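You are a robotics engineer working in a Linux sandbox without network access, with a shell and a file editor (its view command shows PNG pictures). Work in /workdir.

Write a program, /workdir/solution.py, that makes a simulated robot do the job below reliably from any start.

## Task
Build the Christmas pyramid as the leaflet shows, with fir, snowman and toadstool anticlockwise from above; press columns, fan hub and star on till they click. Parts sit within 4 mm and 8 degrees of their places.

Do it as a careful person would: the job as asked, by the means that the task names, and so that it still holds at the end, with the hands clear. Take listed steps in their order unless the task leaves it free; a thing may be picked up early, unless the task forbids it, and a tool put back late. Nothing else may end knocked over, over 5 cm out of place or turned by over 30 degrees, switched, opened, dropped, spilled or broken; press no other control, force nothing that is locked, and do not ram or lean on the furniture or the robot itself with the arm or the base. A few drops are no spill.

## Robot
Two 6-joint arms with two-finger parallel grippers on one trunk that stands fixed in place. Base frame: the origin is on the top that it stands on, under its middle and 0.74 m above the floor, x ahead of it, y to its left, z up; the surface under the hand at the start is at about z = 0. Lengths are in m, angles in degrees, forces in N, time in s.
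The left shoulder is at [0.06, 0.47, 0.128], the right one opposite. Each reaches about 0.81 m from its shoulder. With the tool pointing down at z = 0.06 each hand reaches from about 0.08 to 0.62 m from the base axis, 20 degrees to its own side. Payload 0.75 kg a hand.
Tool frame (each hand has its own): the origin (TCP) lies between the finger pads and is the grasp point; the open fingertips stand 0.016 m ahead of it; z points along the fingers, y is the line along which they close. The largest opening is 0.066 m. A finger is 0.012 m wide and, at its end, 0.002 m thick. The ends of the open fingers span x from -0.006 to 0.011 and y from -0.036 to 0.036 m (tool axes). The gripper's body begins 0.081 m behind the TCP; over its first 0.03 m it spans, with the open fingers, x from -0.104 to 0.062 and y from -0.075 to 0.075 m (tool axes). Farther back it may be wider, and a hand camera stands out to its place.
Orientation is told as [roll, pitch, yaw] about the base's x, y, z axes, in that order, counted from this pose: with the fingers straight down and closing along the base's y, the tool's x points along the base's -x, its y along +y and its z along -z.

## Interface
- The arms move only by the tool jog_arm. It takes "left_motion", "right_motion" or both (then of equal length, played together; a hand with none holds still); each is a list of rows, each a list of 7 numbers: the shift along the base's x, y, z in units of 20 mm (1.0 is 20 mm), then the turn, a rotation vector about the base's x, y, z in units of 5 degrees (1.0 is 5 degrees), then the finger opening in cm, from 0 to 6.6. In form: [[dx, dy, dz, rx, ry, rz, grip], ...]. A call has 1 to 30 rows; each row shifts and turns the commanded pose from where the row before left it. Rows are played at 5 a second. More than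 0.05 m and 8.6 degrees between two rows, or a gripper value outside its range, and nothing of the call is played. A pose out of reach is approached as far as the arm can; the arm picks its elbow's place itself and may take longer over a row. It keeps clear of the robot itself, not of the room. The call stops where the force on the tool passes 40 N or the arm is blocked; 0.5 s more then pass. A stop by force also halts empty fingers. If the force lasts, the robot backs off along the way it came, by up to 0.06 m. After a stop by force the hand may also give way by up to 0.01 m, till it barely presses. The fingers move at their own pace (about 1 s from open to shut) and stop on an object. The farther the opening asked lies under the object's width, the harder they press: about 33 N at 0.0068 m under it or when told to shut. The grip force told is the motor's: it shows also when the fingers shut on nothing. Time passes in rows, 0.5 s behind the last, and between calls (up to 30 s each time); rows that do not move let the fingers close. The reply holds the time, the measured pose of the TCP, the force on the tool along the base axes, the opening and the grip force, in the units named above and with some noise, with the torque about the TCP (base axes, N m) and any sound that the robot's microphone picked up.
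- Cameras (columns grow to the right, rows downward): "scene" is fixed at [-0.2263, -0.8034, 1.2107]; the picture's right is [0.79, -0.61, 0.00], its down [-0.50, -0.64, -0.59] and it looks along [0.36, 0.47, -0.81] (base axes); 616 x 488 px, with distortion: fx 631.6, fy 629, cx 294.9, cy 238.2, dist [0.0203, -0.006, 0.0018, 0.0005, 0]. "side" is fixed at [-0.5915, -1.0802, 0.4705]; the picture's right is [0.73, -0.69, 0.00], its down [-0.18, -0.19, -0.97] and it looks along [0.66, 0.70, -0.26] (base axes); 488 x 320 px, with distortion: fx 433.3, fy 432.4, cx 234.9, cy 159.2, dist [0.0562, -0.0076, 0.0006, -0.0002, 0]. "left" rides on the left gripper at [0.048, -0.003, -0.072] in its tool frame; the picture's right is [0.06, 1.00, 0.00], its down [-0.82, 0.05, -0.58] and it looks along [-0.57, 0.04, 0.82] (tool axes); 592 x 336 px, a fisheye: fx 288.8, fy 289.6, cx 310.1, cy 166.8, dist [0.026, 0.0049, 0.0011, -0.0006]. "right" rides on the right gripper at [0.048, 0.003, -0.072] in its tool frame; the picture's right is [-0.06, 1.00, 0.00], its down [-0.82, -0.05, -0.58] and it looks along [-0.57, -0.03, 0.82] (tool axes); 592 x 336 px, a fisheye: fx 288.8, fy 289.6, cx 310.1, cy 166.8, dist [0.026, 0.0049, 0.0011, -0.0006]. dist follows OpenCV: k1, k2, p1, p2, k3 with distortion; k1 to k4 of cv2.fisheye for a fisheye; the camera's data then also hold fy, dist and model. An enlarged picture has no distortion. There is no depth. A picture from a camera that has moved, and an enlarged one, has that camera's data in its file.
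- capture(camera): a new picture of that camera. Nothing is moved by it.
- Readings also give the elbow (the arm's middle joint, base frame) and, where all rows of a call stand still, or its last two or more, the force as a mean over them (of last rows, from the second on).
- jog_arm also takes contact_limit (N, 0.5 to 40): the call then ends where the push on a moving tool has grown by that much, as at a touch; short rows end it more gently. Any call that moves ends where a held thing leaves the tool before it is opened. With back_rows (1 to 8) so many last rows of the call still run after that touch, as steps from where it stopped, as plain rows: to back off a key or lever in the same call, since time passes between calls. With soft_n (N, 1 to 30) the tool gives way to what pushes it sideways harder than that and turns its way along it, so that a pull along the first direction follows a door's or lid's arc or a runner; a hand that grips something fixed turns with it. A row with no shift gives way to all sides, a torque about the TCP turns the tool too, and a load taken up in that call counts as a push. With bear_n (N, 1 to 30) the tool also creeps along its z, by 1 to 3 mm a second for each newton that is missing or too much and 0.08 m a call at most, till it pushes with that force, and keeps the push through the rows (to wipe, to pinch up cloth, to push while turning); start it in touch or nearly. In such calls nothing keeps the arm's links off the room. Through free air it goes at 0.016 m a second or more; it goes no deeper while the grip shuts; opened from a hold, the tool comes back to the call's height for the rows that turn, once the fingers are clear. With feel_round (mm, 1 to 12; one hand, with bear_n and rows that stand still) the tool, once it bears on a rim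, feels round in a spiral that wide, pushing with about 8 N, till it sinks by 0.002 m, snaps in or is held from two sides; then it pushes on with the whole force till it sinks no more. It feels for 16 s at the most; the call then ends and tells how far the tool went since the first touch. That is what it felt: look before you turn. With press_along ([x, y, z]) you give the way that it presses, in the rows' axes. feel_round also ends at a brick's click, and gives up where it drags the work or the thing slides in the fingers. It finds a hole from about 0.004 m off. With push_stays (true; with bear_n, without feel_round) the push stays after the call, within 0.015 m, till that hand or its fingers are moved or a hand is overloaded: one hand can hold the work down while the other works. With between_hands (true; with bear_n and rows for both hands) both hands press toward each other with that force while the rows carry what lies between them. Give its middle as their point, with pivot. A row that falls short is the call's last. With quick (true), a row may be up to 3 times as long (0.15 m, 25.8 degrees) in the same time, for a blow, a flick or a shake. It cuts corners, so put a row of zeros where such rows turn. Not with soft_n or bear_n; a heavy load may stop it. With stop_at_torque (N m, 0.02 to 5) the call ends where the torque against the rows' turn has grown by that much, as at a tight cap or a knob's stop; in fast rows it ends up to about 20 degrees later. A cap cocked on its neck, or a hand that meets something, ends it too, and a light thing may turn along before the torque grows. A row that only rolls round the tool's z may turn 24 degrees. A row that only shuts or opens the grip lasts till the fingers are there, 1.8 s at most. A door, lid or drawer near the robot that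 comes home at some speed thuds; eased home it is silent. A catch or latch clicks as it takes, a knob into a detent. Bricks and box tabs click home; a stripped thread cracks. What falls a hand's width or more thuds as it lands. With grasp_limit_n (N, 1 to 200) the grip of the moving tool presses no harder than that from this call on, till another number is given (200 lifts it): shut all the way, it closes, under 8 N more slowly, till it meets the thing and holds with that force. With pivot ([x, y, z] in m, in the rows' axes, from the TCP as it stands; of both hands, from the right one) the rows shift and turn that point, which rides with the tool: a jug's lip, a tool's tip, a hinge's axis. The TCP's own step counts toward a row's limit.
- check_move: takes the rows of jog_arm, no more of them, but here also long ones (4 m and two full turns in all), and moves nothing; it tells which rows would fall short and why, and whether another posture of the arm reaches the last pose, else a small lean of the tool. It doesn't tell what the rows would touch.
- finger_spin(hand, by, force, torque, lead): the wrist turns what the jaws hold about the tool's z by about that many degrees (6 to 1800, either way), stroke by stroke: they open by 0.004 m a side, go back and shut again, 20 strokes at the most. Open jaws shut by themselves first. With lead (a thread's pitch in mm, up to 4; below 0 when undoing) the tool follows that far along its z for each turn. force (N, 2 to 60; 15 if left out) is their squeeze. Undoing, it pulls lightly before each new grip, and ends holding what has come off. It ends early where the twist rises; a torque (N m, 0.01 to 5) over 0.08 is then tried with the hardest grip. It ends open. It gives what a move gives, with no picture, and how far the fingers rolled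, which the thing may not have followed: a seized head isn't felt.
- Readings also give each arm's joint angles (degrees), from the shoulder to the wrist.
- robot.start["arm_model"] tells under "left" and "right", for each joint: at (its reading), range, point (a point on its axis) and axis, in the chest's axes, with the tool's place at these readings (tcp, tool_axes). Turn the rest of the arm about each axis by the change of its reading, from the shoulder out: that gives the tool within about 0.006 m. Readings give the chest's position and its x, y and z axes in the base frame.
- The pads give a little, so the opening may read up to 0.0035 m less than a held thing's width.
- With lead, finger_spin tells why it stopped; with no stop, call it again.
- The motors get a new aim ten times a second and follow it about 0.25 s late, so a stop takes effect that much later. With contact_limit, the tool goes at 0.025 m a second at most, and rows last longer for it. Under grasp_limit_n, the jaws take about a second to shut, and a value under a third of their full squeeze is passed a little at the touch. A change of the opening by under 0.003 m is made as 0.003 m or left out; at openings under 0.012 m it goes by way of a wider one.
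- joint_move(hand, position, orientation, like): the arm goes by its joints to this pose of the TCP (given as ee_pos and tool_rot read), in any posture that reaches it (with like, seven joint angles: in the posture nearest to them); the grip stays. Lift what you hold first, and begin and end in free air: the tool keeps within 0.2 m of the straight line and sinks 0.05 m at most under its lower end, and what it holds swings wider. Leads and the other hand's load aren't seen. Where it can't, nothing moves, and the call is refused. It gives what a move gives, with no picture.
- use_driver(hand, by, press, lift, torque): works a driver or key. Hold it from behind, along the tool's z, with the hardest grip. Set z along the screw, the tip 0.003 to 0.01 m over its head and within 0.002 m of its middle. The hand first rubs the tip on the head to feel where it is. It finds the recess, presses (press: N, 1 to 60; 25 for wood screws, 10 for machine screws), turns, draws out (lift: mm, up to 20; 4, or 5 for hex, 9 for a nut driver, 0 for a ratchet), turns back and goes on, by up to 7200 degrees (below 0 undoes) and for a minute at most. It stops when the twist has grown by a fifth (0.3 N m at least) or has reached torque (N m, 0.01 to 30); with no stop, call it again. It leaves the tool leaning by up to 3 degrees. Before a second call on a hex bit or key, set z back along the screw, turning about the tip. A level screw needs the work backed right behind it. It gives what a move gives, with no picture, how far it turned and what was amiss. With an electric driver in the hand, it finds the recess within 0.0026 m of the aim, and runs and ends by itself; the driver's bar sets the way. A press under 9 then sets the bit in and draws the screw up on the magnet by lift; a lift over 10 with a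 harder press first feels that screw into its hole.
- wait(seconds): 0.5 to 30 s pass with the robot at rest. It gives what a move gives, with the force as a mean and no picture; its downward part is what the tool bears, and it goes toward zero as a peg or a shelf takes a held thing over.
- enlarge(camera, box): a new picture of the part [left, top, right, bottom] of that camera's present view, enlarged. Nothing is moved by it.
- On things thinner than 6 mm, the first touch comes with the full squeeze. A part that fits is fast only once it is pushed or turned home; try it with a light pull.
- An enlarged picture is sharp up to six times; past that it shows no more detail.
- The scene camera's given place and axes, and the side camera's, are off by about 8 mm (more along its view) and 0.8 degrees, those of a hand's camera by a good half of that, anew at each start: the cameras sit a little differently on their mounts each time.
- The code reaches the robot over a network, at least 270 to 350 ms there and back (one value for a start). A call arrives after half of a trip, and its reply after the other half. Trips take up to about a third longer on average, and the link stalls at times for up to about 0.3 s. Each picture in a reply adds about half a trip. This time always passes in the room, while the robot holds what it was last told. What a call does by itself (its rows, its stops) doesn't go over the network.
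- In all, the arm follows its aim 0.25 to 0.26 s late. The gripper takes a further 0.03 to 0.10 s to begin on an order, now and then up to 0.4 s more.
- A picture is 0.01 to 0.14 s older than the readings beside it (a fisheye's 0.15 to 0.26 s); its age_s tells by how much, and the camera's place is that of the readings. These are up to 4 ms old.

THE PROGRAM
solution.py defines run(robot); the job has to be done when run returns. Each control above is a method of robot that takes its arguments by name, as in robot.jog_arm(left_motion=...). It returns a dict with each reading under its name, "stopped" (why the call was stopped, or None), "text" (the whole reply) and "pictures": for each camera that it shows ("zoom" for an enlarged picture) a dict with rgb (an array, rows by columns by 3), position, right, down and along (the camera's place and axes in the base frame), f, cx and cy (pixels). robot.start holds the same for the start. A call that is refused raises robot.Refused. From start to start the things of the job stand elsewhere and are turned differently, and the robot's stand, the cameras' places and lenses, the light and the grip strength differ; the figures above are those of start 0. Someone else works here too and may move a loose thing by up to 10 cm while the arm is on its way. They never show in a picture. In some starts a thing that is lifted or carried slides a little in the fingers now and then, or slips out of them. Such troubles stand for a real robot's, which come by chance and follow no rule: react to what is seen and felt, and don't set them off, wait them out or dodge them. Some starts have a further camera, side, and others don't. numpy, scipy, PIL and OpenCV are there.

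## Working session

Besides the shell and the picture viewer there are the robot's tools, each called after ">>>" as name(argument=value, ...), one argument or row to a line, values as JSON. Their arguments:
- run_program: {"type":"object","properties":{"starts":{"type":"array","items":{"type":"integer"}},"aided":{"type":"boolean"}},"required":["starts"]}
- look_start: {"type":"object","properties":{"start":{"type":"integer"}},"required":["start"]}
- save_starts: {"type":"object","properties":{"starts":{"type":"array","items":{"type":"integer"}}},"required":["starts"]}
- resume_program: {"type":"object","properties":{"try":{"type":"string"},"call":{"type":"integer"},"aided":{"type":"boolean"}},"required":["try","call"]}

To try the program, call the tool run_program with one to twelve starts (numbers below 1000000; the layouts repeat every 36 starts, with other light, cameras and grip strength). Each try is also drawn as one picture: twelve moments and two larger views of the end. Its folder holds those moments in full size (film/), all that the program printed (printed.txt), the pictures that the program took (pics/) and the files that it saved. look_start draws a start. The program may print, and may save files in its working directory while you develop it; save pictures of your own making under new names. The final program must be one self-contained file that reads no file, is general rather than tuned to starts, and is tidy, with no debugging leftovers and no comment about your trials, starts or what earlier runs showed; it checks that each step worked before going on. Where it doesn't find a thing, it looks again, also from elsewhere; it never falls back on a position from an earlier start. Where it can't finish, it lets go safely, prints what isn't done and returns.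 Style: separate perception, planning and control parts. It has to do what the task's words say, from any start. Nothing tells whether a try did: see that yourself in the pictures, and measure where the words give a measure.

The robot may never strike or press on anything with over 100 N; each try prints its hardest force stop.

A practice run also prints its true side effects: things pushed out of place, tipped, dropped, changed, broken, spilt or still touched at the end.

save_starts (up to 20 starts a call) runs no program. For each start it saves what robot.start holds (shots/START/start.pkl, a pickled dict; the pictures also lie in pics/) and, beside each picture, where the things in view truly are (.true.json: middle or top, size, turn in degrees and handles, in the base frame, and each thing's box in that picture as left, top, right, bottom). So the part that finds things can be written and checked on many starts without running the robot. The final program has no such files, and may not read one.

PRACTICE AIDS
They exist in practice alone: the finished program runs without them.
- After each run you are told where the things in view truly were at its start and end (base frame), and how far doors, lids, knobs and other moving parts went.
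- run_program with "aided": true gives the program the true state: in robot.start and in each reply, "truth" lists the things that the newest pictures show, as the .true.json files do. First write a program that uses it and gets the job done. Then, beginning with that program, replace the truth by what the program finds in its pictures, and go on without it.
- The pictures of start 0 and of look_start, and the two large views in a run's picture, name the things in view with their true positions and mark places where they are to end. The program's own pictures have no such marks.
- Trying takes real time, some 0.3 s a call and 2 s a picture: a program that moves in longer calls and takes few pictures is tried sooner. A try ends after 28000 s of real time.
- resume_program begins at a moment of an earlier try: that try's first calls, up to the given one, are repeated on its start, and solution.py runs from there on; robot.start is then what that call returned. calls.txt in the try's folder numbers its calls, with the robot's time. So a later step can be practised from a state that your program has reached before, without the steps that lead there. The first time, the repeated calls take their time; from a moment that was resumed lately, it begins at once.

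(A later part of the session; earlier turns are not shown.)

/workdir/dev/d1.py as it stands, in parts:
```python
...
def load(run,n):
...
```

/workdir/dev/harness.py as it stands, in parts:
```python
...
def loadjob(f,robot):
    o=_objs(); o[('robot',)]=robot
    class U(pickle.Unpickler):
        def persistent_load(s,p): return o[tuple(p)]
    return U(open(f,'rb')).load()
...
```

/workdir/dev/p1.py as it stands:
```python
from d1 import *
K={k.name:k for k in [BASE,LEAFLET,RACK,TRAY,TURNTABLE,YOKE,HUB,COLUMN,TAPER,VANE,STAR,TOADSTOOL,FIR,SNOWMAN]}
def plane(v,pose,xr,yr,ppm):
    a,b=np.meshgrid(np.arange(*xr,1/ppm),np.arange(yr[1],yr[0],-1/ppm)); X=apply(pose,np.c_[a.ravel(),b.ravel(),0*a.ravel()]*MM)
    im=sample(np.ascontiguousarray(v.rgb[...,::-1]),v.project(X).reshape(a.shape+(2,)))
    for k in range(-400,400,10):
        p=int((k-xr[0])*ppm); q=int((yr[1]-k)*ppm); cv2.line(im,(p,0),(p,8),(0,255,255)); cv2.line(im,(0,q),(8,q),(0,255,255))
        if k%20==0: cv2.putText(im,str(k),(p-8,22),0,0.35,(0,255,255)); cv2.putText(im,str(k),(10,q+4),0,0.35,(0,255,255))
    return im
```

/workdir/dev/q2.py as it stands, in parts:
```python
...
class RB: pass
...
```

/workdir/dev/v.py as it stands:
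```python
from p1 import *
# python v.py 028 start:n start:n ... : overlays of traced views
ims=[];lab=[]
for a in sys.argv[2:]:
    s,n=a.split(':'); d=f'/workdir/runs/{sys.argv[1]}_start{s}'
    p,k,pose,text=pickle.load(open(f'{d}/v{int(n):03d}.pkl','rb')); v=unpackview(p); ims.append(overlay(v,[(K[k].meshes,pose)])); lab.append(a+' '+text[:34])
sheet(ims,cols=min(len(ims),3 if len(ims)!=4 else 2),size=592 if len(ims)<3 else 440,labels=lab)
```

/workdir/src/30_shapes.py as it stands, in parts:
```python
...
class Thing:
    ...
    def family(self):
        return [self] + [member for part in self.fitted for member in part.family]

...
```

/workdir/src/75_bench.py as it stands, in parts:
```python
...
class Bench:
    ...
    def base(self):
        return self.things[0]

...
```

```bash
cd /workdir; cat src/45_detect.py; for s in 4; do grep -v "land \|gap \|whole q" runs/028_start$s/trace.txt | tail -60 | cut -c1-200; done
```

```text
# ----------------------------------------------------------------------------
# Perception: finding things
# ----------------------------------------------------------------------------

GOOD_FIT = 0.5


def bodies_near(things, kind, pose):
    """The bodies that could hide a thing at this pose, or be seen behind it."""
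    middle = apply(pose, kind.middle)
    return [thing.body for thing in things if norm(thing.middle - middle) < thing.kind.radius + kind.radius + 0.12]


def best_views(views, kind, pose, count):
    """The views that show most of a thing at this pose."""
    points = apply(pose, kind.coarse[::max(1, len(kind.coarse) // 30)])
    worth = []
    for view in views:
        pixels = view.project(points)
        shown = view.lens.shows(pixels) & (view.cast(pixels, view.riders)[3] < 0)
        worth.append(shown.mean() ** 2 * view.scale(points.mean(0)))
    return [views[i] for i in np.argsort(worth)[::-1][:count] if worth[i] > 0.1 * max(worth)]


def lowest(kind, pose):
    return apply(pose, kind.verts)[:, 2].min()


def settle(views, kind, guess, things, prior=None, reach=None):
    """Fit a thing to the views that show it best; unless told otherwise, it lies level."""
    prior = spread(0.02, 0.3, 20, 0.15 * MM) if prior is None else prior
    return fit_body(best_views(views, kind, guess, 3), kind.meshes, guess, prior, bodies_near(things, kind, guess),
                    reach or max(6 * MM, 0.1 * kind.radius), most=260)


def patches(view, kind, things, most=8):
    """Pixels in the middle of patches of a kind's paint that no known thing accounts for."""
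    size = kind.radius * view.scale(view.on_level(view.lens.size / 2, 0)[0]) / 2
    open_ = 1 - cv2.dilate(view.covered(thing.body for thing in things), np.ones((9, 9), np.uint8))
    table = view.likeness(TABLE)
    paint = (np.maximum(view.likeness(kind.paint) - 0.6 * table - 0.3, 0) * open_)[::2, ::2]
    weight = cv2.GaussianBlur(paint, (0, 0), max(1.0, 0.45 * size)) * cv2.blur(table[::2, ::2], (int(4 * size) + 3,) * 2)
    peaks = np.argwhere((weight == cv2.dilate(weight, np.ones((int(size) | 1,) * 2, np.uint8))) & (weight > 0.006))
    return sorted(((weight[y, x], (2.0 * x, 2.0 * y)) for y, x in peaks), reverse=True)[:most]


def poses_at(view, pixel, kind, rests, things):
    """The poses, out of these rests at all turns, that suit a patch best."""
    matches = []
    for rest in rests:
        middle = apply(rest, kind.middle)
        place = view.on_level(pixel, middle[2])[0] * [1, 1, 0]
        folds = kind.folds if abs(rest[2, 2]) > 0.99 else 1
        for yaw in np.arange(0, 360 / folds, 15) * DEG if folds else [0.0]:
            pose = upright(place, yaw) @ shifted(rest, -middle * [1, 1, 0])
            matches.append(slide_to_match(view, kind.meshes, pose, 0.7 * kind.radius,
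                                          bodies_near(things, kind, pose), level=True))
    return [pose for pose, score in sorted(matches, key=lambda match: -match[1])[:2] if score > 0.2]


def find(views, kind, things, count=1, rests=None, within=None, prior=None):
    """Up to so many more things of a kind in these views, the best fit first."""
    rests = kind.rests[:1] if rests is None else rests
    seeds = [(weight, view, pixel) for view in views for weight, pixel in patches(view, kind, things)]
    found, tried = [], []
    for _, view, pixel in sorted(seeds, key=lambda seed: -seed[0]):
        place = view.on_level(pixel, apply(rests[0], kind.middle)[2])[0]
        sure = [thing for thing in found if thing.quality > 0.72]
        if len(sure) >= count or len(tried) >= 6 + 3 * count:
            break
        if (within and not within(place) or sum(norm(place - other) < kind.radius for other in tried) >= 2
                or any(norm(place - thing.middle) < 0.7 * kind.radius for thing in sure)):
            continue
        tried.append(place)
        for guess in poses_at(view, pixel, kind, rests, things + sure):
            fit = settle(views, kind, guess, things + sure, prior)
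            if fit.quality > GOOD_FIT and kind is not BASE and lowest(kind, fit.pose) < -2 * MM:
                guess = shifted(fit.pose, -EZ * lowest(kind, fit.pose))
                fit = settle(views, kind, guess, things + sure, spread(0.02, 4, 20, 0.2 * MM), 9 * MM)
            if fit.quality > GOOD_FIT:
                found = distinct(found + [Thing(kind, fit.pose, fit.quality)])
            if fit.quality > 0.72:
                break
    return found[:count]


def overlap(thing, other):
    apart = cdist(apply(thing.pose, thing.kind.coarse), apply(other.pose, other.kind.coarse))
    return np.mean(apart.min(1) < 7 * MM) > 0.3


def distinct(things):
    """Of things that take up the same room, the one that fits best."""
    kept = []
    for thing in sorted(things, key=lambda thing: -thing.quality):
        if not any(overlap(thing, other) for other in kept):
            kept.append(thing)
    return kept


def find_in_holder(views, kind, holder, things):
    """The things of a kind that stand in their places on a rack or tray."""
    found = []
    for slot in SLOTS[kind]:
        guess = holder.pose @ slot
        fit = settle(views, kind, guess, things, spread(2 * MM, 1.5, 5, 0.3 * MM), 3 * MM)
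        if fit.quality > GOOD_FIT:
            found.append(Thing(kind, fit.pose, fit.quality))
    return distinct(found)


def spin_to_match(view, thing, scenery):
    """The pose of a thing that turns freely, by the marks off its axis and the parts fitted to it."""
    meshes = thing.assembly
    marks = [mesh for mesh in meshes if norm(mesh.centre[:2]) > 8 * MM]
    scenery = scenery + [([mesh for mesh in meshes if mesh not in marks], thing.pose)]

    def score(pose):
        outline = Outline(view, marks, pose, scenery, most=100)
        count = outline.plain.sum()
        return outline.best_shift(max(3.0, 2 * MM * view.scale(thing.middle)))[1] * count / (count + 8) if count else 0.0

    def refine(pose):
        return fit_body([view], marks, pose, spread(1.5 * MM, 0.05, 4, 0.7 * MM), scenery, 4 * MM, most=200)

    best = refine(thing.pose)
    if best.quality < 0.65:
        half = 180 / thing.kind.folds
        poses = sorted(thing.pose @ turns_about_z(np.arange(-half, half, 6) * DEG), key=score)[-2:]
        trace(f"spin {thing.kind.name} q{best.quality:.2f} n{best.count} -> {[(round(heading(inverse(thing.pose) @ p) / DEG), round(refine(p).quality, 2)) for p in poses]}", 1)  # dev
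        rival = max((refine(pose) for pose in poses), key=lambda fit: fit.quality * (fit.count > 30))
        best = rival if rival.quality * (rival.count > 30) > max(best.quality + 0.12, 0.45) else best
    return best.pose if best.quality > 0.4 else thing.pose


def on_bench(point):
    return 0.02 < point[0] < 0.7 and abs(point[1]) < 0.6


def find_loose(views, wanted, things, former=()):
    """The holders and as many loose parts as wanted: where they were, in usual poses, or else in any."""
    found = []

    def add(kind, more):
        new = [thing for thing in more if not any(overlap(thing, other) for other in things + found if other.kind is kind)]
        found.extend(new[:max(0, wanted[kind] - sum(thing.kind is kind for thing in found))])

    def lacking():
        counts = ((kind, count - sum(thing.kind is kind for thing in found)) for kind, count in wanted.items())
        return ((kind, count) for kind, count in counts if count > 0)

    for thing in former:
        prior = spread(3 * MM, 0.3 if thing.pose[2, 2] > 0.999 else 3, 3, 0.5 * MM)
        fit = settle(views, thing.kind, thing.pose, things + [other for other in former if other is not thing], prior)
        if fit.quality > max(GOOD_FIT, 0.75 * thing.quality):
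            add(thing.kind, [Thing(thing.kind, fit.pose, fit.quality)])
    for kind, count in lacking():
        for holder in [thing for thing in found if thing.kind is HOLDERS.get(kind)]:
            add(kind, find_in_holder(views, kind, holder, things + found))
        count -= sum(thing.kind is kind for thing in found)
        add(kind, find(views, kind, things + found, count, within=on_bench) if count else [])
    for kind, count in lacking():
        add(kind, find(views, kind, things + found, count, kind.rests[:5], on_bench, spread(0.02, 15, 20, 8 * MM)))
    return found


def find_leaflet(views):
    """The leaflet, by the long straight front that it makes on the table."""
    cell = 5 * MM
    grid = np.mgrid[0.2:0.8:cell, -0.6:0.6:cell, 0:1].reshape(3, -1).T
    votes, looks = np.zeros(len(grid)), np.zeros(len(grid))
    for view in views:
        pixels = view.project(grid)
        shown = np.flatnonzero(view.lens.shows(pixels))
        x, y = pixels[shown].astype(int).T
        free = 1 - view.covered([])[y, x]
        votes[shown] += free * (2 * view.likeness(TABLE)[y, x] - 1)
        looks[shown] += free
    plan = (votes / np.maximum(looks, 1)).reshape(120, -1)

    def mean_of(x0, x1, y0, y1):
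        means = cv2.blur(plan, (y1 - y0, x1 - x0), borderType=cv2.BORDER_CONSTANT)
        return np.roll(means, (-(x0 + x1) // 2, -(y0 + y1) // 2), (0, 1))

    parts = np.array([mean_of(-4, 0, -42, 42), -mean_of(0, 14, -42, 42), mean_of(-1, 5, 43, 49), mean_of(-1, 5, -49, -43),
                      -mean_of(0, 6, 36, 42), -mean_of(0, 6, -42, -36)])
    score = parts.sum(0) + 2 * parts.min(0)
    guess = upright(grid[score.argmax()])
    fit = fit_body(best_views(views, LEAFLET, guess, 4), LEAFLET.meshes, guess, spread(0.01, 0.1, 2, 0.2 * MM), reach=0.01)
    return Thing(LEAFLET, fit.pose if fit.count else guess, fit.quality)


 1061 spin hub q0.00 n0 -> [(6, 0.0), (0, 0.0)]
 1061 confirm hub q0.69 n199 [-0.1  0.3  0.1  0.  -0.   0.3] [93]
 1072 sink to 11.5: at 11.7 off [-0.5  1.1] F[-3.7, 6.1, -5.1] 
 1075 sink to 5.5: at 6.5 off [ 0.3 -0.1] F[0.6, -0.1, -0.3] 
 1077 sink to -1.0: at 0.5 off [-0.1 -1.2] F[5.2, -6.7, 5.8] 
 1088 confirm hub q0.63 n341 [-0.2  1.   0.1 -0.   0.   0.5] [94]
 1088 occupant vane q0.91 n302 [-0.1  0.   0.5 -0.6 -2.2  0.9] [95]
 1088 checkpoint 426 real 2029 cpu 56
 1088 == vane l tilt30v pt[10.0, 0.0, 8.0] c2.8 e59  at [290.4 459.2  14.7]
 1097 see vane q0.76 n271 [ 1.1  2.7  0.8 -0.1  0.1  0.4] [96]
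 1102 see vane q0.80 n622 [ 0.1  0.4 -0.2 -0.1 -0.2 -0. ] [97]
 1102 pad miss [0.5 1.  1.2]
 1117 see vane q0.75 n333 [ 0.6 -0.7  0.6 -0.1 -1.1 -0. ] [98]
 1117 confirm hub q0.74 n160 [ 0.6  0.2 -0.4  0.  -0.   0.3] [99]
 1124 sink to 11.5: at 11.9 off [-0.6  1.1] F[-5.8, 3.6, -2.0] 
 1126 sink to 5.5: at 5.6 off [ 0.9 -0.1] F[6.8, -7.2, 2.3] 
 1129 sink to -1.0: at 0.0 off [ 0.2 -0.8] F[0.0, -0.2, -1.0] 
 1139 confirm hub q0.66 n244 [-0.   0.5  0.  -0.  -0.  -0.2] [100]
 1139 occupant vane q0.91 n255 [ 0.1  0.6  1.3 -2.4  0.4  0. ] [101]
 1139 checkpoint 446 real 2167 cpu 57
 1139 == vane l tilt30v pt[15.0, 0.0, 7.0] c3.1 e65  at [346.1 199.4  13.7]
 1145 see vane q0.71 n330 [ 0.3 -1.1  1.  -0.  -0.7  0.1] [102]
 1149 see vane q0.66 n718 [ 0.  -0.6 -0.5 -0.2 -0.1  0.2] [103]
 1149 pad miss [-0.3 -0.6  1.5]
 1160 see vane q0.70 n231 [ 1.  -0.3  0.7  0.2 -0.4 -0.2] [104]
 1160 spin hub q0.00 n0 -> [(6, 0.47), (0, 0.0)]
 1160 confirm hub q0.79 n343 [ 0.1 -0.1 -0.1  0.   0.  -0.6] [105]
 1174 sink to 11.5: at 13.5 off [-0.8 -0.3] F[-1.8, 2.4, -1.7] 
 1177 sink to 5.5: at 5.6 off [0.3 1.3] F[-4.0, 6.5, -4.5] 
 1179 sink to -1.0: at 0.9 off [ 0.1 -0.9] F[3.4, -4.9, 1.3] 
 1189 confirm hub q0.74 n388 [-0.1  0.1  0.1  0.   0.   0.3] [106]
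 1189 occupant vane q0.81 n253 [-0.1 -0.3  0.6  1.2  0.7 -0.3] [107]
 1189 checkpoint 466 real 2285 cpu 59
 1189 == vane l tilt30^ pt[10.0, 0.0, 8.0] c4.3 e59  at [438.8 389.7  27.7]
 1194 see vane q0.88 n286 [-2.7  0.   1.3 -0.1 -0.2 -0.1] [108]
 1199 see vane q0.86 n845 [-0.1  0.1 -0.7  0.4 -0.1 -0.2] [109]
 1199 pad miss [ 0.6 -0.3  1.4]
 1214 see vane q0.55 n196 [-0.4 -1.  -1.2  0.  -0.2 -2.6] [110]
 1214 spin hub q0.17 n142 -> [(6, 0.09), (0, 0.17)]
 1214 whole failed [111]
 1214 !! the pyramid is not where it was | 'time_s: 1213.5\nleft_ee_pos: [0.3417, 0.0118, 0.2282]\nleft_tool_rot: [0.8, 29.9, -173.0]\nleft_ft_force: [-0.9, 0.9, 1.2]\nleft_moment: [0.04, -0.01, -0.1]
 1214 checkpoint 475 real 2338 cpu 60
 1292 base anew q0.72 0.72 [-1.1 -0.1 -0.4  0.2 -0.7  0.2]
 1296 spin hub q0.25 n201 -> [(6, 0.24), (0, 0.25)]
 1296 confirm hub q0.35 n378 [-0.7  1.8  0.5 -0.   0.   0.2] [112]
 1303 spin hub q0.30 n176 -> [(6, 0.08), (0, 0.3)]
 1303 confirm hub q0.13 n427 [ 0.4  1.  -0.1 -0.   0.   0.8] [113]
 1303 occupant vane q0.40 n745 [-0.   2.7  1.1 -4.1 -2.1 -2. ] [114]
 1303 occupant vane q0.03 n644 [-0.1  0.1 -2.3 -0.6  0.9  1.2] [115]
 1303 occupant vane q0.02 n786 [ 0.2 -0.  -1.3 -1.5  0.2  1.1] [116]
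 1303 occupant vane q0.40 n762 [ 0.5  0.8  1.4 -0.1  1.  -0.6] [117]
 1303 occupant vane q0.02 n597 [ 0.2  0.3  0.4 -0.7  0.3  0.5] [118]
 1303 occupant vane q0.28 n466 [ 0.4  0.6  2.5 -2.5  5.8 -1.8] [119]
 1303 stock [('rack', 0.84), ('vane', 0.69), ('vane', 0.63), ('star', 0.58)] missing ['tray', 'vane']
 1387 base anew q0.84 0.84 [ 0.6 -1.3 -0.2 -0.  -0.5 -1. ]
 1387 stock [('rack', 0.8), ('vane', 0.86), ('vane', 0.78), ('star', 0.54)] missing ['tray', 'vane']
 1473 base anew q0.64 0.64 [-2.2 -0.3 -0.   0.  -0.7  0. ]
 1473 stock [('rack', 0.8), ('vane', 0.87), ('vane', 0.74), ('star', 0.53)] missing ['tray', 'vane']
 1509 !! there is no spot to put the vane down | 'time_s: 1449.0\nleft_ee_pos: [0.3087, 0.4701, 0.3074]\nleft_tool_rot: [-0.1, -9.6, 1.0]\nleft_ft_force: [0.2, -1.0, 0.1]\nleft_moment: [0.06, 0.07, 0.
 1509 checkpoint 572 real 3191 cpu 187
```

```bash
cd /workdir/dev; timeout 100 python3 v.py 028 4:109 4:110 4:111; ls ../runs/028_start4/film | head -20
```

```text
00_0s.png
01_45s.png
02_86s.png
03_156s.png
04_257s.png
05_369s.png
06_512s.png
07_703s.png
08_915s.png
09_1131s.png
10_1330s.png
11_1546s.png
```

View /tmp/a.png

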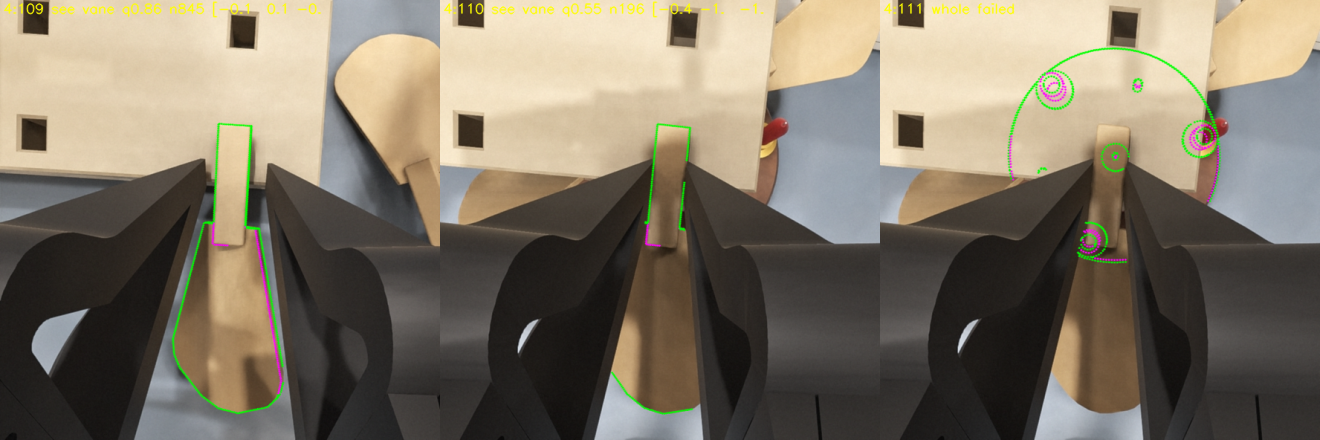

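```bash
cd /workdir; cat > dev/l1.py <<'E'
import pickle,sys,numpy as np
np.set_printoptions(precision=1,suppress=True,linewidth=170)
log=pickle.load(open(f'/workdir/runs/{sys.argv[1]}/log.pkl','rb'))
for i in range(int(sys.argv[2]),int(sys.argv[3])):
    n,k,r=log[i]
    if n=='enlarge': print(i,n); continue
    h='left' if 'left_motion' in k or k.get('hand')=='left' else 'right'
    print(i,n,h,len(k.get(h+'_motion',[])),r.get('time_s'),np.array(r[h+'_ee_pos'])*1e3,r[h+'_tool_rot'],'F',r[h+'_ft_force'],'M',r[h+'_moment'],'gap',r[h+'_finger_gap'],r[h+'_finger_force'],[l for l in r['text'].split('\n') if 'ound' in l or 'stop' in l])
E
timeout 60 python3 dev/l1.py 028_start4 464 478; grep -h "== vane" runs/028_start*/trace.txt runs/02[0-7]_start*/trace.txt runs/019_start*/trace.txt| awk '{z=$NF; gsub(/\]/,"",z); if (z+0>22) print}'
```

```text
464 jog_arm left 1 1188.9 [369.2  35.9 254.8] [-0.7, -27.6, -58.7] F [-1.7, 3.3, -2.0] M [0.0, 0.0, -0.07] gap 0.0659 0.0 []
465 enlarge
466 jog_arm left 18 1194.3 [490.2 391.8  96.9] [-0.8, 32.2, 0.1] F [-1.2, 0.1, -0.1] M [-0.09, -0.01, -0.03] gap 0.0203 0.0 []
467 enlarge
468 jog_arm left 16 1199.0 [456.1 391.   46.3] [-0.8, 32.0, 0.3] F [4.2, -0.9, -1.8] M [0.05, -0.15, 0.05] gap 0.0203 0.1 []
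469 enlarge
470 jog_arm left 1 1200.8 [456.  389.9  46.5] [-1.1, 32.1, 0.2] F [4.6, -2.3, 0.9] M [0.04, 0.05, 0.08] gap 0.0094 32.9 []
471 jog_arm left 9 1203.4 [454.9 390.1  73.8] [-0.8, 32.4, 0.5] F [-2.2, 0.8, -3.3] M [0.2, 0.0, 0.02] gap 0.0094 33.5 []
472 jog_arm left 30 1210.5 [362.6  72.6 317.3] [14.6, 24.6, -148.6] F [3.9, -7.0, -1.5] M [-0.17, 0.16, 0.11] gap 0.0094 32.5 []
473 jog_arm left 11 1213.5 [341.7  11.8 228.2] [0.8, 29.9, -173.0] F [-0.9, 0.9, 1.2] M [0.04, -0.01, -0.1] gap 0.0094 33.0 []
474 enlarge
475 jog_arm left 3 1216.0 [341.7  11.8 228.2] [0.8, 29.9, -173.0] F [0.5, 0.2, 0.6] M [0.0, -0.04, -0.11] gap 0.009 33.1 []
476 jog_arm left 9 1218.7 [341.5  13.6 260.8] [0.9, 30.1, -172.5] F [-4.1, 10.5, -5.8] M [-0.08, -0.1, 0.06] gap 0.009 32.8 []
477 jog_arm left 30 1225.6 [309.6 470.  307.5] [-0.2, -9.8, 0.5] F [4.3, -0.4, 3.5] M [0.07, -0.03, -0.12] gap 0.009 32.7 []
 1273 == vane l tilt40v pt[10.0, 0.0, 8.0] c3.6 e56  at [389.6 338.5  29.9]
 1580 == vane l tilt20v pt[10.0, 0.0, 8.0] c2.0 e59  at [413.  316.9  28.9]
 1415 == vane l tilt30v pt[15.0, 0.0, 7.0] c1.0 e72  at [420.9 207.6  45.7]
 1464 == vane l tilt20v pt[10.0, 0.0, 8.0] c2.3 e58  at [396.1 393.3  29.1]
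 1189 == vane l tilt30^ pt[10.0, 0.0, 8.0] c4.3 e59  at [438.8 389.7  27.7]
 1034 == vane l tilt30v pt[10.0, 0.0, 8.0] c3.0 e70  at [383.7 163.8  29.6]
 1081 == vane l tilt40v pt[10.0, 0.0, 8.0] c3.5 e57  at [388.3 339.   29.9]grep: runs/019_start*/trace.txt: No such file or directory
```

```bash
cd /workdir; python3 - <<'E'
import json,glob
for s in range(20):
    t={}
    for f in glob.glob(f'shots/{s}/pics/*.true.json'):
        for x in json.load(open(f))['things']: t[(x['name'],tuple(x['centre']))]=x
    print(s,[(n,[round(v*1000) for v in c]) for (n,c),x in t.items() if 'vane' in n and (c[2]>0.02 or 'board' in n)])
E
```

```text
0 [('fan vane', [427, 340, 30])]
1 []
2 [('fan vane', [353, 320, 30])]
3 [('fan vane', [353, 390, 30]), ('fan vane', [452, 224, 25])]
4 [('fan vane', [477, 390, 30])]
5 []
6 [('fan vane', [340, 163, 30])]
7 [('fan vane', [477, 250, 30])]
8 []
9 [('fan vane', [449, 344, 30])]
10 []
11 []
12 [('fan vane', [306, 330, 30]), ('fan vane', [312, 261, 30])]
13 []
14 [('fan vane', [353, 250, 30])]
15 []
16 []
17 [('fan vane', [366, 321, 30])]
18 [('fan vane', [357, 331, 30])]
19 []
```

```bash
cd /workdir; for s in 2; do grep -v "land \|gap \|whole q\|sink to\|pad miss\|checkpoint" runs/028_start$s/trace.txt | tail -75 | cut -c1-170; done; ls runs/028_start2/*.pkl | grep -v "/v[0-9]" | tr '\n' ' '
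```

```text
  973 confirm base q0.91 n253 [-0.4 -0.   0.1 -0.  -0.  -0.3] [77]
  989  press 12: at -0.2 off [ 0.9 -0.3] F[-0.9, -3.5, 7.4] 
  991  press 18: at -0.6 off [1.  0.1] F[-0.2, 1.4, 14.5] 
  993  press 23: at -1.5 off [1.  0.4] F[-3.1, -6.7, 16.7] ['heard: snap']
 1002 confirm base q0.91 n276 [-0.2 -0.3  0.1 -0.   0.  -0.2] [78]
 1002 occupant column q0.81 n323 [-0.1  0.1 -0.2  0.5 -0.2 -0.3] [79]
 1002 == column r tilt20v pt[0.0, 0.0, 98.0] c0.1 e78  at [ 549.5 -344.7   15.6]
 1007 see column q0.91 n374 [-0.1 -0.   1.3 -0.2 -0.   0.2] [80]
 1016 see column q0.80 n857 [ 0.1 -0.2 -0.1 -0.  -0.  -0.1] [81]
 1025 see column q0.72 n498 [ 1.2  0.1 -2.5  0.4 -0.5  0.1] [82]
 1025 confirm base q0.73 n300 [-0.2 -0.3 -0.1 -0.  -0.  -0.2] [83]
 1037  bear: at 11.4 F[0.2, 0.8, 2.8] 
 1040 see column q0.68 n501 [-1.3 -1.5 -0.  -1.   0.8 -1.1] [84]
 1040 confirm base q0.68 n289 [-0.2 -0.3 -0.2 -0.   0.  -0.2] [85]
 1055  press 12: at -0.4 off [-0.2 -0.5] F[-1.5, -2.1, 7.4] 
 1056  press 18: at -0.6 off [-0.5 -0.9] F[-2.8, -3.6, 12.6] 
 1058  press 23: at -1.6 off [-0.3 -1.3] F[-0.4, -1.8, 19.4] ['heard: snap']
 1068 confirm base q0.70 n431 [ 0.  -0.2  0.1  0.   0.   0. ] [86]
 1068 occupant column q0.85 n319 [ 0.  -0.1  0.5  1.  -0.4  0.3] [87]
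 1068 == taper r tilt20v pt[0.0, 0.0, 48.0] c0.3 e64 stop at [ 432.3 -387.6    5. ]
 1072 see taper q0.98 n92 [ 1.7 -0.3 -0.8 -0.  -0.   5.6] [88]
 1077 see taper q0.92 n247 [ 0.3  0.4 -0.6  0.1  0.1  0.9] [89]
 1091 see taper q0.82 n191 [ 0.2  0.5 -0.1  0.   0.8  1.1] [90]
 1100 == taper l tilt20v pt[0.0, 0.0, 48.0] c0.1 e100  at [202.4 100.    0. ]
 1110 see taper q0.97 n134 [ 2.4  0.6 -1.6 -0.1 -0.3 -0.5] [91]
 1114 see taper q0.91 n350 [-0.  -0.  -0.4  0.1 -0.  -1.3] [92]
 1123 see taper q0.64 n207 [ 0.9  0.2  0.3 -1.3 -1.5  0.5] [93]
 1123 confirm base q0.80 n234 [-0.   0.  -0.2  0.  -0.  -0. ] [94]
 1144 confirm base q0.76 n291 [ 0.   0.2  0.3  0.  -0.  -0.1] [95]
 1144 occupant taper q0.96 n78 [-0.1 -0.1 -2.6  1.7  2.4  0.5] [96]
 1144 == taper r tilt40v pt[0.0, 0.0, 48.0] c1.2 e60  at [ 486.6 -393.2    5.7]
 1157 see taper q0.96 n115 [ 0.5 -1.  -0.9  0.1  0.3  6.7] [97]
 1162 see taper q0.83 n288 [-1.4 -2.4 -1.1  0.1  0.3 -0.4] [98]
 1177 see taper q0.81 n295 [-0.6 -1.   0.4 -0.   0.1  1.1] [99]
 1193 see taper q0.72 n224 [ 0.2  0.7 -1.7  2.   1.1  0.7] [100]
 1193 confirm base q0.90 n204 [ 0.1 -0.4 -0.3 -0.  -0.   0.2] [101]
 1226 confirm base q0.62 n330 [ 0.  -0.2  0.1 -0.   0.  -0.1] [102]
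 1226 occupant taper q0.96 n81 [ 0.2  0.1 -1.1 -1.2 -0.2  0.8] [103]
 1226 == taper r tilt20v pt[0.0, 0.0, 48.0] c0.1 e90  at [ 543.2 -400.7    5.5]
 1232 see taper q0.97 n92 [ 0.3 -0.2 -1.  -0.2  0.   6.3] [104]
 1237 see taper q0.95 n241 [ 0.6  0.2 -1.   0.   0.2 -1.6] [105]
 1248 see taper q0.69 n198 [ 0.4 -0.3  0.3  0.   0.4  1.4] [106]
 1248 confirm base q0.72 n272 [-0.  -0.1  0.2  0.   0.   0. ] [107]
 1269 confirm base q0.68 n367 [-0.  -0.2  0.2  0.  -0.  -0. ] [108]
 1269 occupant taper q0.95 n76 [ 0.  -0.  -1.7 -0.9  0.2 -1. ] [109]
 1269 == yoke r tilt10^ pt[42.0, 0.0, 8.0] c5.1 e53  at [ 498.4 -207.2   -1.3]
 1274 see yoke q0.88 n328 [-0.2  0.6  0.6 -0.4 -0.1  0.3] [110]
 1288 see yoke q0.78 n613 [-0.5 -0.3 -1.6 -0.1 -0.1 -0.1] [111]
 1304 see yoke q0.82 n229 [-1.4  1.2  2.5  2.4  0.7  0.7] [112]
 1304 confirm base q0.78 n363 [-0.2  0.   0.1  0.   0.   0.1] [113]
 1337 confirm base q0.79 n218 [ 0.1 -0.1  0.6  0.   0.   0. ] [114]
 1337 occupant yoke q0.95 n238 [-0.4  0.4 -1.2 -0.2 -0.2  0.1] [115]
 1337 !! no hub can be brought to its place | 'time_s: 1336.7\nleft_ee_pos: [0.3065, 0.4641, 0.3095]\nleft_tool_rot: [-3.5, -10.3, -3.4]\nleft_ft_force: [0.5, -1.0, 0.3]\
 1410 base anew q0.82 0.82 [ 0.8  0.  -0.2  0.9 -0.7 -0.5]
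 1414 confirm turntable q0.76 n433 [ 0.7  0.4  0.3 -0.  -0.   0.8] [116]
 1421 confirm turntable q0.86 n359 [-0.1 -0.4  0.3  0.   0.  -0.2] [117]
 1421 occupant hub q0.02 n957 [-0.1 -0.1  0.6  2.2 -3.   0.7] [118]
 1421 stock [('rack', 0.9), ('tray', 0.85), ('hub', 0.62), ('vane', 0.79), ('vane', 0.91), ('vane', 0.85), ('vane', 0.86), ('vane', 0.83), ('vane', 0.64), ('star', 0.66)]
 1421 !! no hub can be brought to its place | 'time_s: 1420.6\nleft_ee_pos: [0.4511, 0.1832, 0.2434]\nleft_tool_rot: [55.5, 28.7, 163.8]\nleft_ft_force: [3.6, -0.1, 0.2]\
 1497 base anew q0.80 0.80 [ 0.   0.4 -0.2  0.9 -0.6  0.4]
 1502 confirm turntable q0.84 n377 [-0.3  1.   0.   0.   0.  -0.6] [119]
 1509 confirm turntable q0.88 n458 [ 0.8  0.5  0.2 -0.  -0.  -0.6] [120]
 1509 occupant hub q0.01 n949 [-0.4 -0.1  0.7 -2.  -1.  -0.1] [121]
 1509 stock [('rack', 0.91), ('tray', 0.87), ('hub', 0.65), ('vane', 0.8), ('vane', 0.92), ('vane', 0.84), ('vane', 0.86), ('vane', 0.83), ('vane', 0.69), ('star', 0.65)]
 1509 !! no hub can be brought to its place | 'time_s: 1508.8\nleft_ee_pos: [0.3084, 0.4642, 0.3085]\nleft_tool_rot: [-3.4, -10.0, -3.3]\nleft_ft_force: [0.6, 0.2, 0.3]\n
 1582 base anew q0.80 0.80 [-1.9 -1.3 -0.1  0.6 -0.5 -0.6]
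 1586 confirm turntable q0.76 n432 [ 0.7  0.4  0.3 -0.  -0.   0.2] [122]
 1592 confirm turntable q0.86 n363 [-0.2 -0.4  0.3  0.   0.   0.3] [123]
 1592 occupant hub q0.02 n950 [-0.2 -0.4  0.4  3.7 -5.1  3. ] [124]
 1592 stock [('rack', 0.9), ('tray', 0.85), ('hub', 0.66), ('vane', 0.8), ('vane', 0.92), ('vane', 0.87), ('vane', 0.86), ('vane', 0.84), ('vane', 0.7), ('star', 0.66)] m
 1592 == star l tilt90v pt[0.0, 0.0, 22.0] c8.1 e117 stop at [236.1 214.5  10.3]
 1605 see star q0.65 n318 [-1.1  0.1 -0.8 -7.1 -2.4  0.2] [125]
 1611 see star q0.58 n721 [ 0.1 -0.3 -0.5 -3.8 -3.5  1. ] [126]
 1618 see star q0.69 n386 [ 0.4 -1.7  0.3  1.3  2.8  3.1] [127]
 1627 !! no hub can be brought to its place | 'time_s: 1627.1\nleft_ee_pos: [0.2677, 0.2094, 0.085]\nleft_tool_rot: [-6.7, -13.6, -162.2]\nleft_ft_force: [-0.5, 0.4, -1.7
runs/028_start2/cp100.pkl runs/028_start2/cp146.pkl runs/028_start2/cp158.pkl runs/028_start2/cp177.pkl runs/028_start2/cp196.pkl runs/028_start2/cp218.pkl runs/028_start2/cp233.pkl runs/028_start2/cp247.pkl runs/028_start2/cp261.pkl runs/028_start2/cp269.pkl runs/028_start2/cp310.pkl runs/028_start2/cp323.pkl runs/028_start2/cp359.pkl runs/028_start2/cp380.pkl runs/028_start2/cp408.pkl runs/028_start2/cp421.pkl runs/028_start2/cp440.pkl runs/028_start2/cp468.pkl runs/028_start2/cp486.pkl runs/028_start2/cp511.pkl runs/028_start2/cp547.pkl runs/028_start2/cp584.pkl runs/028_start2/cp620.pkl runs/028_start2/cp633.pkl runs/028_start2/cp72.pkl runs/028_start2/cp91.pkl runs/028_start2/log.pkl runs/028_start2/stock1.pkl runs/028_start2/stock2.pkl runs/028_start2/stock3.pkl runs/028_start2/stock4.pkl runs/028_start2/stock5.pkl runs/028_start2/stock6.pkl 
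```

```bash
cd /workdir/dev; cat q2.py q4.py q5.py | cut -c1-260; timeout 200 python3 q2.py 028_start2/cp511
```

```text
from harness import *
class RB: pass
eng.trace=lambda text,*a,**k: print('   ',text)
np.set_printoptions(precision=1,suppress=True)
def plan_view(job,hands=(),out='/tmp/a.png'):
    im=np.full((800,1300,3),255,np.uint8); P=lambda p:(int(650-p[1]*1000),int(750-p[0]*1000))
    for b in job.bench.stand: cv2.circle(im,P(b),int(b[3]*1000),(200,200,200),1)
    for t in job.bench.things:
        for m in t.kind.meshes:
            v=apply(t.pose,m.verts); cv2.polylines(im,[cv2.convexHull(np.array([P(p) for p in v]))],True,(0,0,0),1)
        cv2.putText(im,t.kind.name[:4],P(t.middle),0,.35,(255,0,0))
    for h,tool in hands:
        for piece in apply(tool,h.corners).reshape(-1,8,3): cv2.polylines(im,[cv2.convexHull(np.array([P(p) for p in piece]))],True,(0,0,255),1)
    cv2.imwrite(out,im)
if __name__=='__main__':
    job=loadjob(f'/workdir/runs/{sys.argv[1]}.pkl',RB()); b=job.bench; plan_view(job)
    seats=[s for s in job.step if s.part is None]; kind=seats[0].kind
    t=time.time(); goals,ends=job.endings(seats,[]); print('endings',time.time()-t)
    def census(h):
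        n0=np.isfinite(h.least).sum(); good=[]
        for p,g in zip(*np.nonzero(np.isfinite(h.least))):
            for _ in range(30):
                if np.isinf(h.least[p,g]) or h.settled(p,g): break
            if np.isfinite(h.least[p,g]): good.append((round(float(h.least[p,g]),1),int(p),int(g)))
        return n0,len(good),sorted(good)[:12]
    for part in b.loose(kind):
        print(part.middle*1e3,heading(part.pose)/DEG)
        for h in job.holds(kind,[part.pose],lift_of(kind),[part]): print(' start',h.arm.side,census(h))
    print([round(g.turn/DEG) for g in goals])
    for h in ends: print(' end',h.arm.side,census(h))
from q3 import *
def census(h,top=10):
    n0=int(np.isfinite(h.least).sum()); good=[]
    for p,g in zip(*np.nonzero(np.isfinite(h.least))):
        for _ in range(30):
            if np.isinf(h.least[p,g]) or h.settled(p,g): break
        if np.isfinite(h.least[p,g]):
            G=h.grips[g]; good.append((round(float(h.least[p,g]),1),int(p),f"{'R' if G.rough else ''}w{G.width*1e3:.0f}t{np.arccos(-G.pose[2,2])/DEG*np.sign(G.pose[2,0]):.0f}"))
    seen=set(); u=[]
    for x in sorted(good):
        if x[2] not in seen: seen.add(x[2]); u.append(x)
    return n0,len(good),u[:top]
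def why(job):
    b=job.bench; seats=[s for s in job.step if s.part is None]
    if seats[0].kind is not VANE: seats=[max(seats,key=lambda s:norm(s.pose[:3,3]-job.bench.arms[1].chain.shoulder))]
    kind=seats[0].kind; goals,ends=job.endings(seats,[])
    for part in b.loose(kind):
        print(kind.name,(part.middle*1e3).round(),round(heading(part.pose)/DEG),'up',part.pose[2,:3].round(2))
        for h in job.holds(kind,[part.pose],lift_of(kind),[part]): print(' start',h.arm.side,census(h))
    for h in ends: print(' end',h.arm.side,census(h))
if __name__=='__main__':
  for a in sys.argv[1:]:
    n,only=a.split(':'); job=scene(int(n)); print(a,teleport(job,[K[k] for k in only.split(',')])[-3:])
    if job.step: why(job); plan_view(job,out=f'/tmp/p{n}.png')
from q4 import *
def blockers(h,pose=0,top=8):
    c=h.costs[pose].copy(); out=[]
    for i in np.argsort(c,None)[:top]:
        g,t=np.unravel_index(i,c.shape)
        if np.isinf(c[g,t]): break
        G=h.grips[g]; tool=h.tools[pose,g,t]; sp=h.spaces[pose]; r=[]
        for o in (tool,backed(tool),raised(tool,h.rise)):
            q=h.arm.chain.solve(o); B=sp.balls; d=G.hand.distances(apply(inverse(o),B[:,:3]))-B[:,3]; k=d.argmin()
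            r.append(f"{sp.clearance(G.hand,q)*1e3:.0f}@{(B[k]*1e3).round().astype(int).tolist()}")
        print('  ',f"c{c[g,t]:.1f} w{G.width*1e3:.0f} t{np.arccos(-G.pose[2,2])/DEG*np.sign(G.pose[2,0]):.0f} z{tool[:3,2].round(2)} x{tool[:3,0].round(1)} q{(h.arm.chain.solve(tool)/DEG).round()}",*r)
if __name__=='__main__':
    np.set_printoptions(precision=2)
    job=scene(1); teleport(job,[FIR]); p=job.bench.loose(FIR)[0]; blockers(job.holds(FIR,[p.pose],.03,[p])[1]); print(job.bench.arms[1].chain.limits/DEG, job.bench.arms[1].chain.hand)
    job=scene(3); teleport(job,[STAR]); why(job); p=job.bench.loose(STAR)[0]
    seats=job.step; goals,ends=job.endings(seats,[]); print(census(ends[0],40)[2])
    poses=stopping_poses(p,job.bench.things,job.bench.stand); st=job.holds(STAR,poses,LIFT,[p],close=False)
    up=np.array([q[2,2]>.9 for q in poses]); print(len(poses),STAR.rests[0].round(3))
    for g,G in enumerate(st[0].grips):
        print(f"w{G.width*1e3:.0f}{'xy'[int(abs(G.pose[1,1]))]}t{np.arccos(-G.pose[2,2])/DEG*np.sign(G.pose[2,0]):.0f}:{st[0].least[~up,g].min():.1f}/{st[0].least[up,g].min():.1f}",end=' ')
endings 0.0453181266784668
[ 79.1 127.4  13. ] -2.012954900669998
 start left (np.int64(0), 0, [])
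 start right (np.int64(0), 0, [])
[0]
 end left (np.int64(70), 58, [(0.1, 0, 6), (0.1, 0, 7), (0.1, 0, 25), (0.1, 0, 26), (0.1, 0, 45), (0.1, 0, 63), (0.1, 0, 64), (0.2, 0, 5), (0.2, 0, 44), (0.3, 0, 24), (0.3, 0, 62), (0.5, 0, 43)])
 end right (np.int64(59), 46, [(0.1, 0, 6), (0.1, 0, 63), (0.2, 0, 5), (0.2, 0, 25), (0.2, 0, 44), (0.2, 0, 62), (0.4, 0, 24), (0.4, 0, 43), (0.8, 0, 4), (0.8, 0, 13), (0.8, 0, 23), (0.8, 0, 42)])
```

```bash
cd /workdir/dev; cat > l2.py <<'E'
from q2 import *
import re
d=f'/workdir/runs/{sys.argv[1]}'
last={}
for f in sorted(glob.glob(d+'/cp*.pkl'),key=lambda f:int(re.findall(r'cp(\d+)',f)[0])):
    job=loadjob(f,RB()); b=job.bench
    now={(t.kind.name,tuple((t.middle*1e3/8).round().astype(int)*8)):t for t in b.things if t not in b.base.family[1:] and t.kind.name in sys.argv[2:]}
    if set(now)!=set(last): print(f.split('/')[-1],[(t.kind.name,(t.middle*1e3).round().tolist(),round(float(t.quality),2)) for t in now.values()])
    last=now
E
timeout 100 python3 l2.py 028_start2 hub; cat ../src/50_chain.py; grep "==\|!!" ../runs/028_start2/trace.txt | cut -c1-110 | head -20
```

```text
cp72.pkl [('hub', [82.0, 127.0, 15.0], 0.69)]
cp584.pkl [('hub', [77.0, 127.0, 11.0], 0.65)]
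# ----------------------------------------------------------------------------
# Planning: the arm's joints
# ----------------------------------------------------------------------------

def about(axis, angles):
    """Rotation matrices about the y (1) or z (2) axis."""
    angles = np.asarray(angles, float)
    i, j = ((2, 0), (0, 1))[axis - 1]
    turn = np.zeros(angles.shape + (3, 3))
    turn[..., axis, axis] = 1
    turn[..., i, i] = turn[..., j, j] = np.cos(angles)
    turn[..., j, i] = np.sin(angles)
    turn[..., i, j] = -np.sin(angles)
    return turn


class Chain:
    """Waist, shoulder, elbow and a spherical wrist, measured from the robot's arm model."""

    AXES = (2, 1, 1, 2, 1, 2)
    SOFTNESS = np.array([3.0, 1.72, 1.58, 5.6, 5.6, 5.6]) * DEG
    HAND_WEIGHT = 10.0
    WIDEST_SWING = 74 * DEG
    PLAY = np.array([0.27, 0.09, 0.13, 0.18, 0.18, 0.18]) * DEG

    def __init__(self, model, chest):
        used = [i for i, axis in enumerate(model["axis"]) if norm(axis) > 0.5]
        points = np.array(model["point"])[used] + chest
        sense = np.array([1.0 if axis == 1 else np.sign(model["axis"][0][2]) for axis in self.AXES])
        self.limits = np.sort(np.array(model["range"])[used] * DEG * sense[:, None], 1)
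        self.shoulder = points[1]
        waist, lift = np.array(model["at"])[used][:2] * DEG * sense[:2]
        self.upper = (points[2] - points[1]) @ about(2, waist) @ about(1, lift) * [1, 0, 1]
        self.fore = norm(points[4] - points[2])
        self.hand = norm(np.array(model["tcp"]) + chest - points[4])

    def links(self, joints):
        """Axes of the joints, the points that they pass through, and the pose of the tool."""
        turn, turns = np.eye(3), []
        for axis, angle in zip(self.AXES, joints):
            turn = turn @ about(axis, angle)
            turns.append(turn)
        elbow = self.shoulder + turns[1] @ self.upper
        wrist = elbow + turns[2][:, 2] * self.fore
        axes = np.array([each[:, axis] for each, axis in zip(turns, self.AXES)])
        points = np.array([self.shoulder, self.shoulder, elbow, wrist, wrist, wrist])
        return axes, points, frame(turn, wrist + turn[:, 2] * self.hand)

    def forward(self, joints):
        return self.links(joints)[2]

    def jacobian(self, joints):
        axes, points, tool = self.links(joints)
        return np.c_[np.cross(axes, tool[:3, 3] - points), axes].T

    def solve(self, pose):
        """Joint angles for tool poses, elbow up; NaN where the arm is too short."""
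        reach = pose[..., :3, 3] - self.hand * pose[..., :3, 2] - self.shoulder
        waist = np.arctan2(reach[..., 1], reach[..., 0])
        length, upper = np.linalg.norm(reach, axis=-1), norm(self.upper)
        slant = np.arctan2(np.hypot(reach[..., 0], reach[..., 1]), reach[..., 2])
        crook = np.arctan2(self.upper[0], self.upper[2])
        with np.errstate(invalid="ignore"):
            lift = slant - crook - np.arccos((upper ** 2 + length ** 2 - self.fore ** 2) / (2 * upper * length))
            bend = crook + np.arccos((length ** 2 - upper ** 2 - self.fore ** 2) / (2 * upper * self.fore))
        rest = np.swapaxes(about(2, waist) @ about(1, lift + bend), -1, -2) @ pose[..., :3, :3]
        return np.stack([waist, lift, bend, np.arctan2(rest[..., 1, 2], rest[..., 0, 2]),
                         np.arccos(np.clip(rest[..., 2, 2], -1, 1)),
                         np.arctan2(rest[..., 2, 1], -rest[..., 2, 0])], -1)

    def leeway(self, joints):
        """Least distance of any joint from its stop or from a singular posture (radians)."""
        low, high = self.limits.T.copy()
        low[2], low[4] = 16 * DEG, 10 * DEG
        low[3], high[3] = -130 * DEG, 130 * DEG
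        waist = 6 * (self.WIDEST_SWING - np.abs(joints[..., 0]))
        return np.nan_to_num(np.minimum(np.minimum(joints - low, high - joints).min(-1), waist), nan=-1.0)

    def line(self, start, end):
        """Postures that take the tool straight from one pose to another."""
        twist = twist_between(start, end)
        shares = np.linspace(0, 1, 2 + int(norm(twist[:3]) / 0.015))
        return self.solve(np.array([nudged(start, twist * share) for share in shares]))

    def give(self, joints, push=0.0):
        """How far each joint yields to the arm's weight and to a downward push (N), and to friction."""
        axes, points, tool = self.links(joints)

        def moment(weight_at):
            arm = weight_at - points
            return axes[:, 1] * arm[:, 0] - axes[:, 0] * arm[:, 1]

        load = moment(apply(tool, EZ * -0.138)) - push / self.HAND_WEIGHT * moment(apply(tool, EZ * 0.009))
        load[1:2] += 0.56 * moment(points[2])[1:2]
        load[1:3] += 0.23 * moment(points[3])[1:3]
        sag = load * self.SOFTNESS
        return sag, self.PLAY + 0.49 * np.abs(sag)

  190 == turntable l tilt20v pt[0.0, 0.0, 80.0] c0.3 e75  at [175.1 -76.6  -0.2]
  252 == fir r tilt30^ pt[0.0, 0.0, 27.0] c6.1 e43  at [ 116.5 -334.1   -0.1]
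  277 !! the fir sits badly in the fingers | 'time_s: 276.9\nleft_ee_pos: [0.3086, 0.4632, 0.3085]\nleft_tool_
  382 == set aside fir r tilt30^ pt[0.0, 0.0, 27.0] c0.9 e99
  396 == fir r tilt10v pt[0.0, 0.0, 27.0] c0.4 e112 stop at [ 320.7 -280.7    0. ]
  422 == fir l tilt20v pt[0.0, 0.0, 27.0] c0.2 e77  at [ 220.2 -101.1    0. ]
  471 == toadstool r tilt20v pt[0.0, 0.0, 27.0] c0.3 e66  at [ 340.7 -185.    -0.2]
  516 == snowman r tilt20v pt[0.0, 0.0, 48.0] c0.2 e68  at [ 230.7 -227.4   -1.5]
  572 == vane l tilt19v pt[15.0, 0.0, 6.0] c4.2 e66 stop at [512.1 374.3  16. ]
  615 == vane l tilt35v pt[42.0, 0.0, 6.0] c2.7 e142 stop at [206.4 211.3  16.8]
  656 == vane l tilt60v pt[13.0, -2.0, 10.0] c6.3 e108 stop at [392.7 203.1  15.2]
  694 == star l tilt90^ pt[0.0, 0.0, 22.0] c7.3 e117 stop at [297.6 179.2  10.8]
  718 !! the left arm was stopped: stopped in row 3 (left hand): the held thing left the tool; the commanded p
  811 == star l tilt90v pt[0.0, 0.0, 22.0] c7.6 e117 stop at [302.3 178.8  10.9]
  848 == column r tilt50v pt[0.0, 0.0, 98.0] c1.7 e60  at [ 438.8 -331.7   18.5]
  951 == column r tilt30v pt[0.0, 0.0, 98.0] c0.2 e74  at [ 492.9 -338.6   18.9]
 1002 == column r tilt20v pt[0.0, 0.0, 98.0] c0.1 e78  at [ 549.5 -344.7   15.6]
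 1068 == taper r tilt20v pt[0.0, 0.0, 48.0] c0.3 e64 stop at [ 432.3 -387.6    5. ]
 1100 == taper l tilt20v pt[0.0, 0.0, 48.0] c0.1 e100  at [202.4 100.    0. ]
 1144 == taper r tilt40v pt[0.0, 0.0, 48.0] c1.2 e60  at [ 486.6 -393.2    5.7]
```

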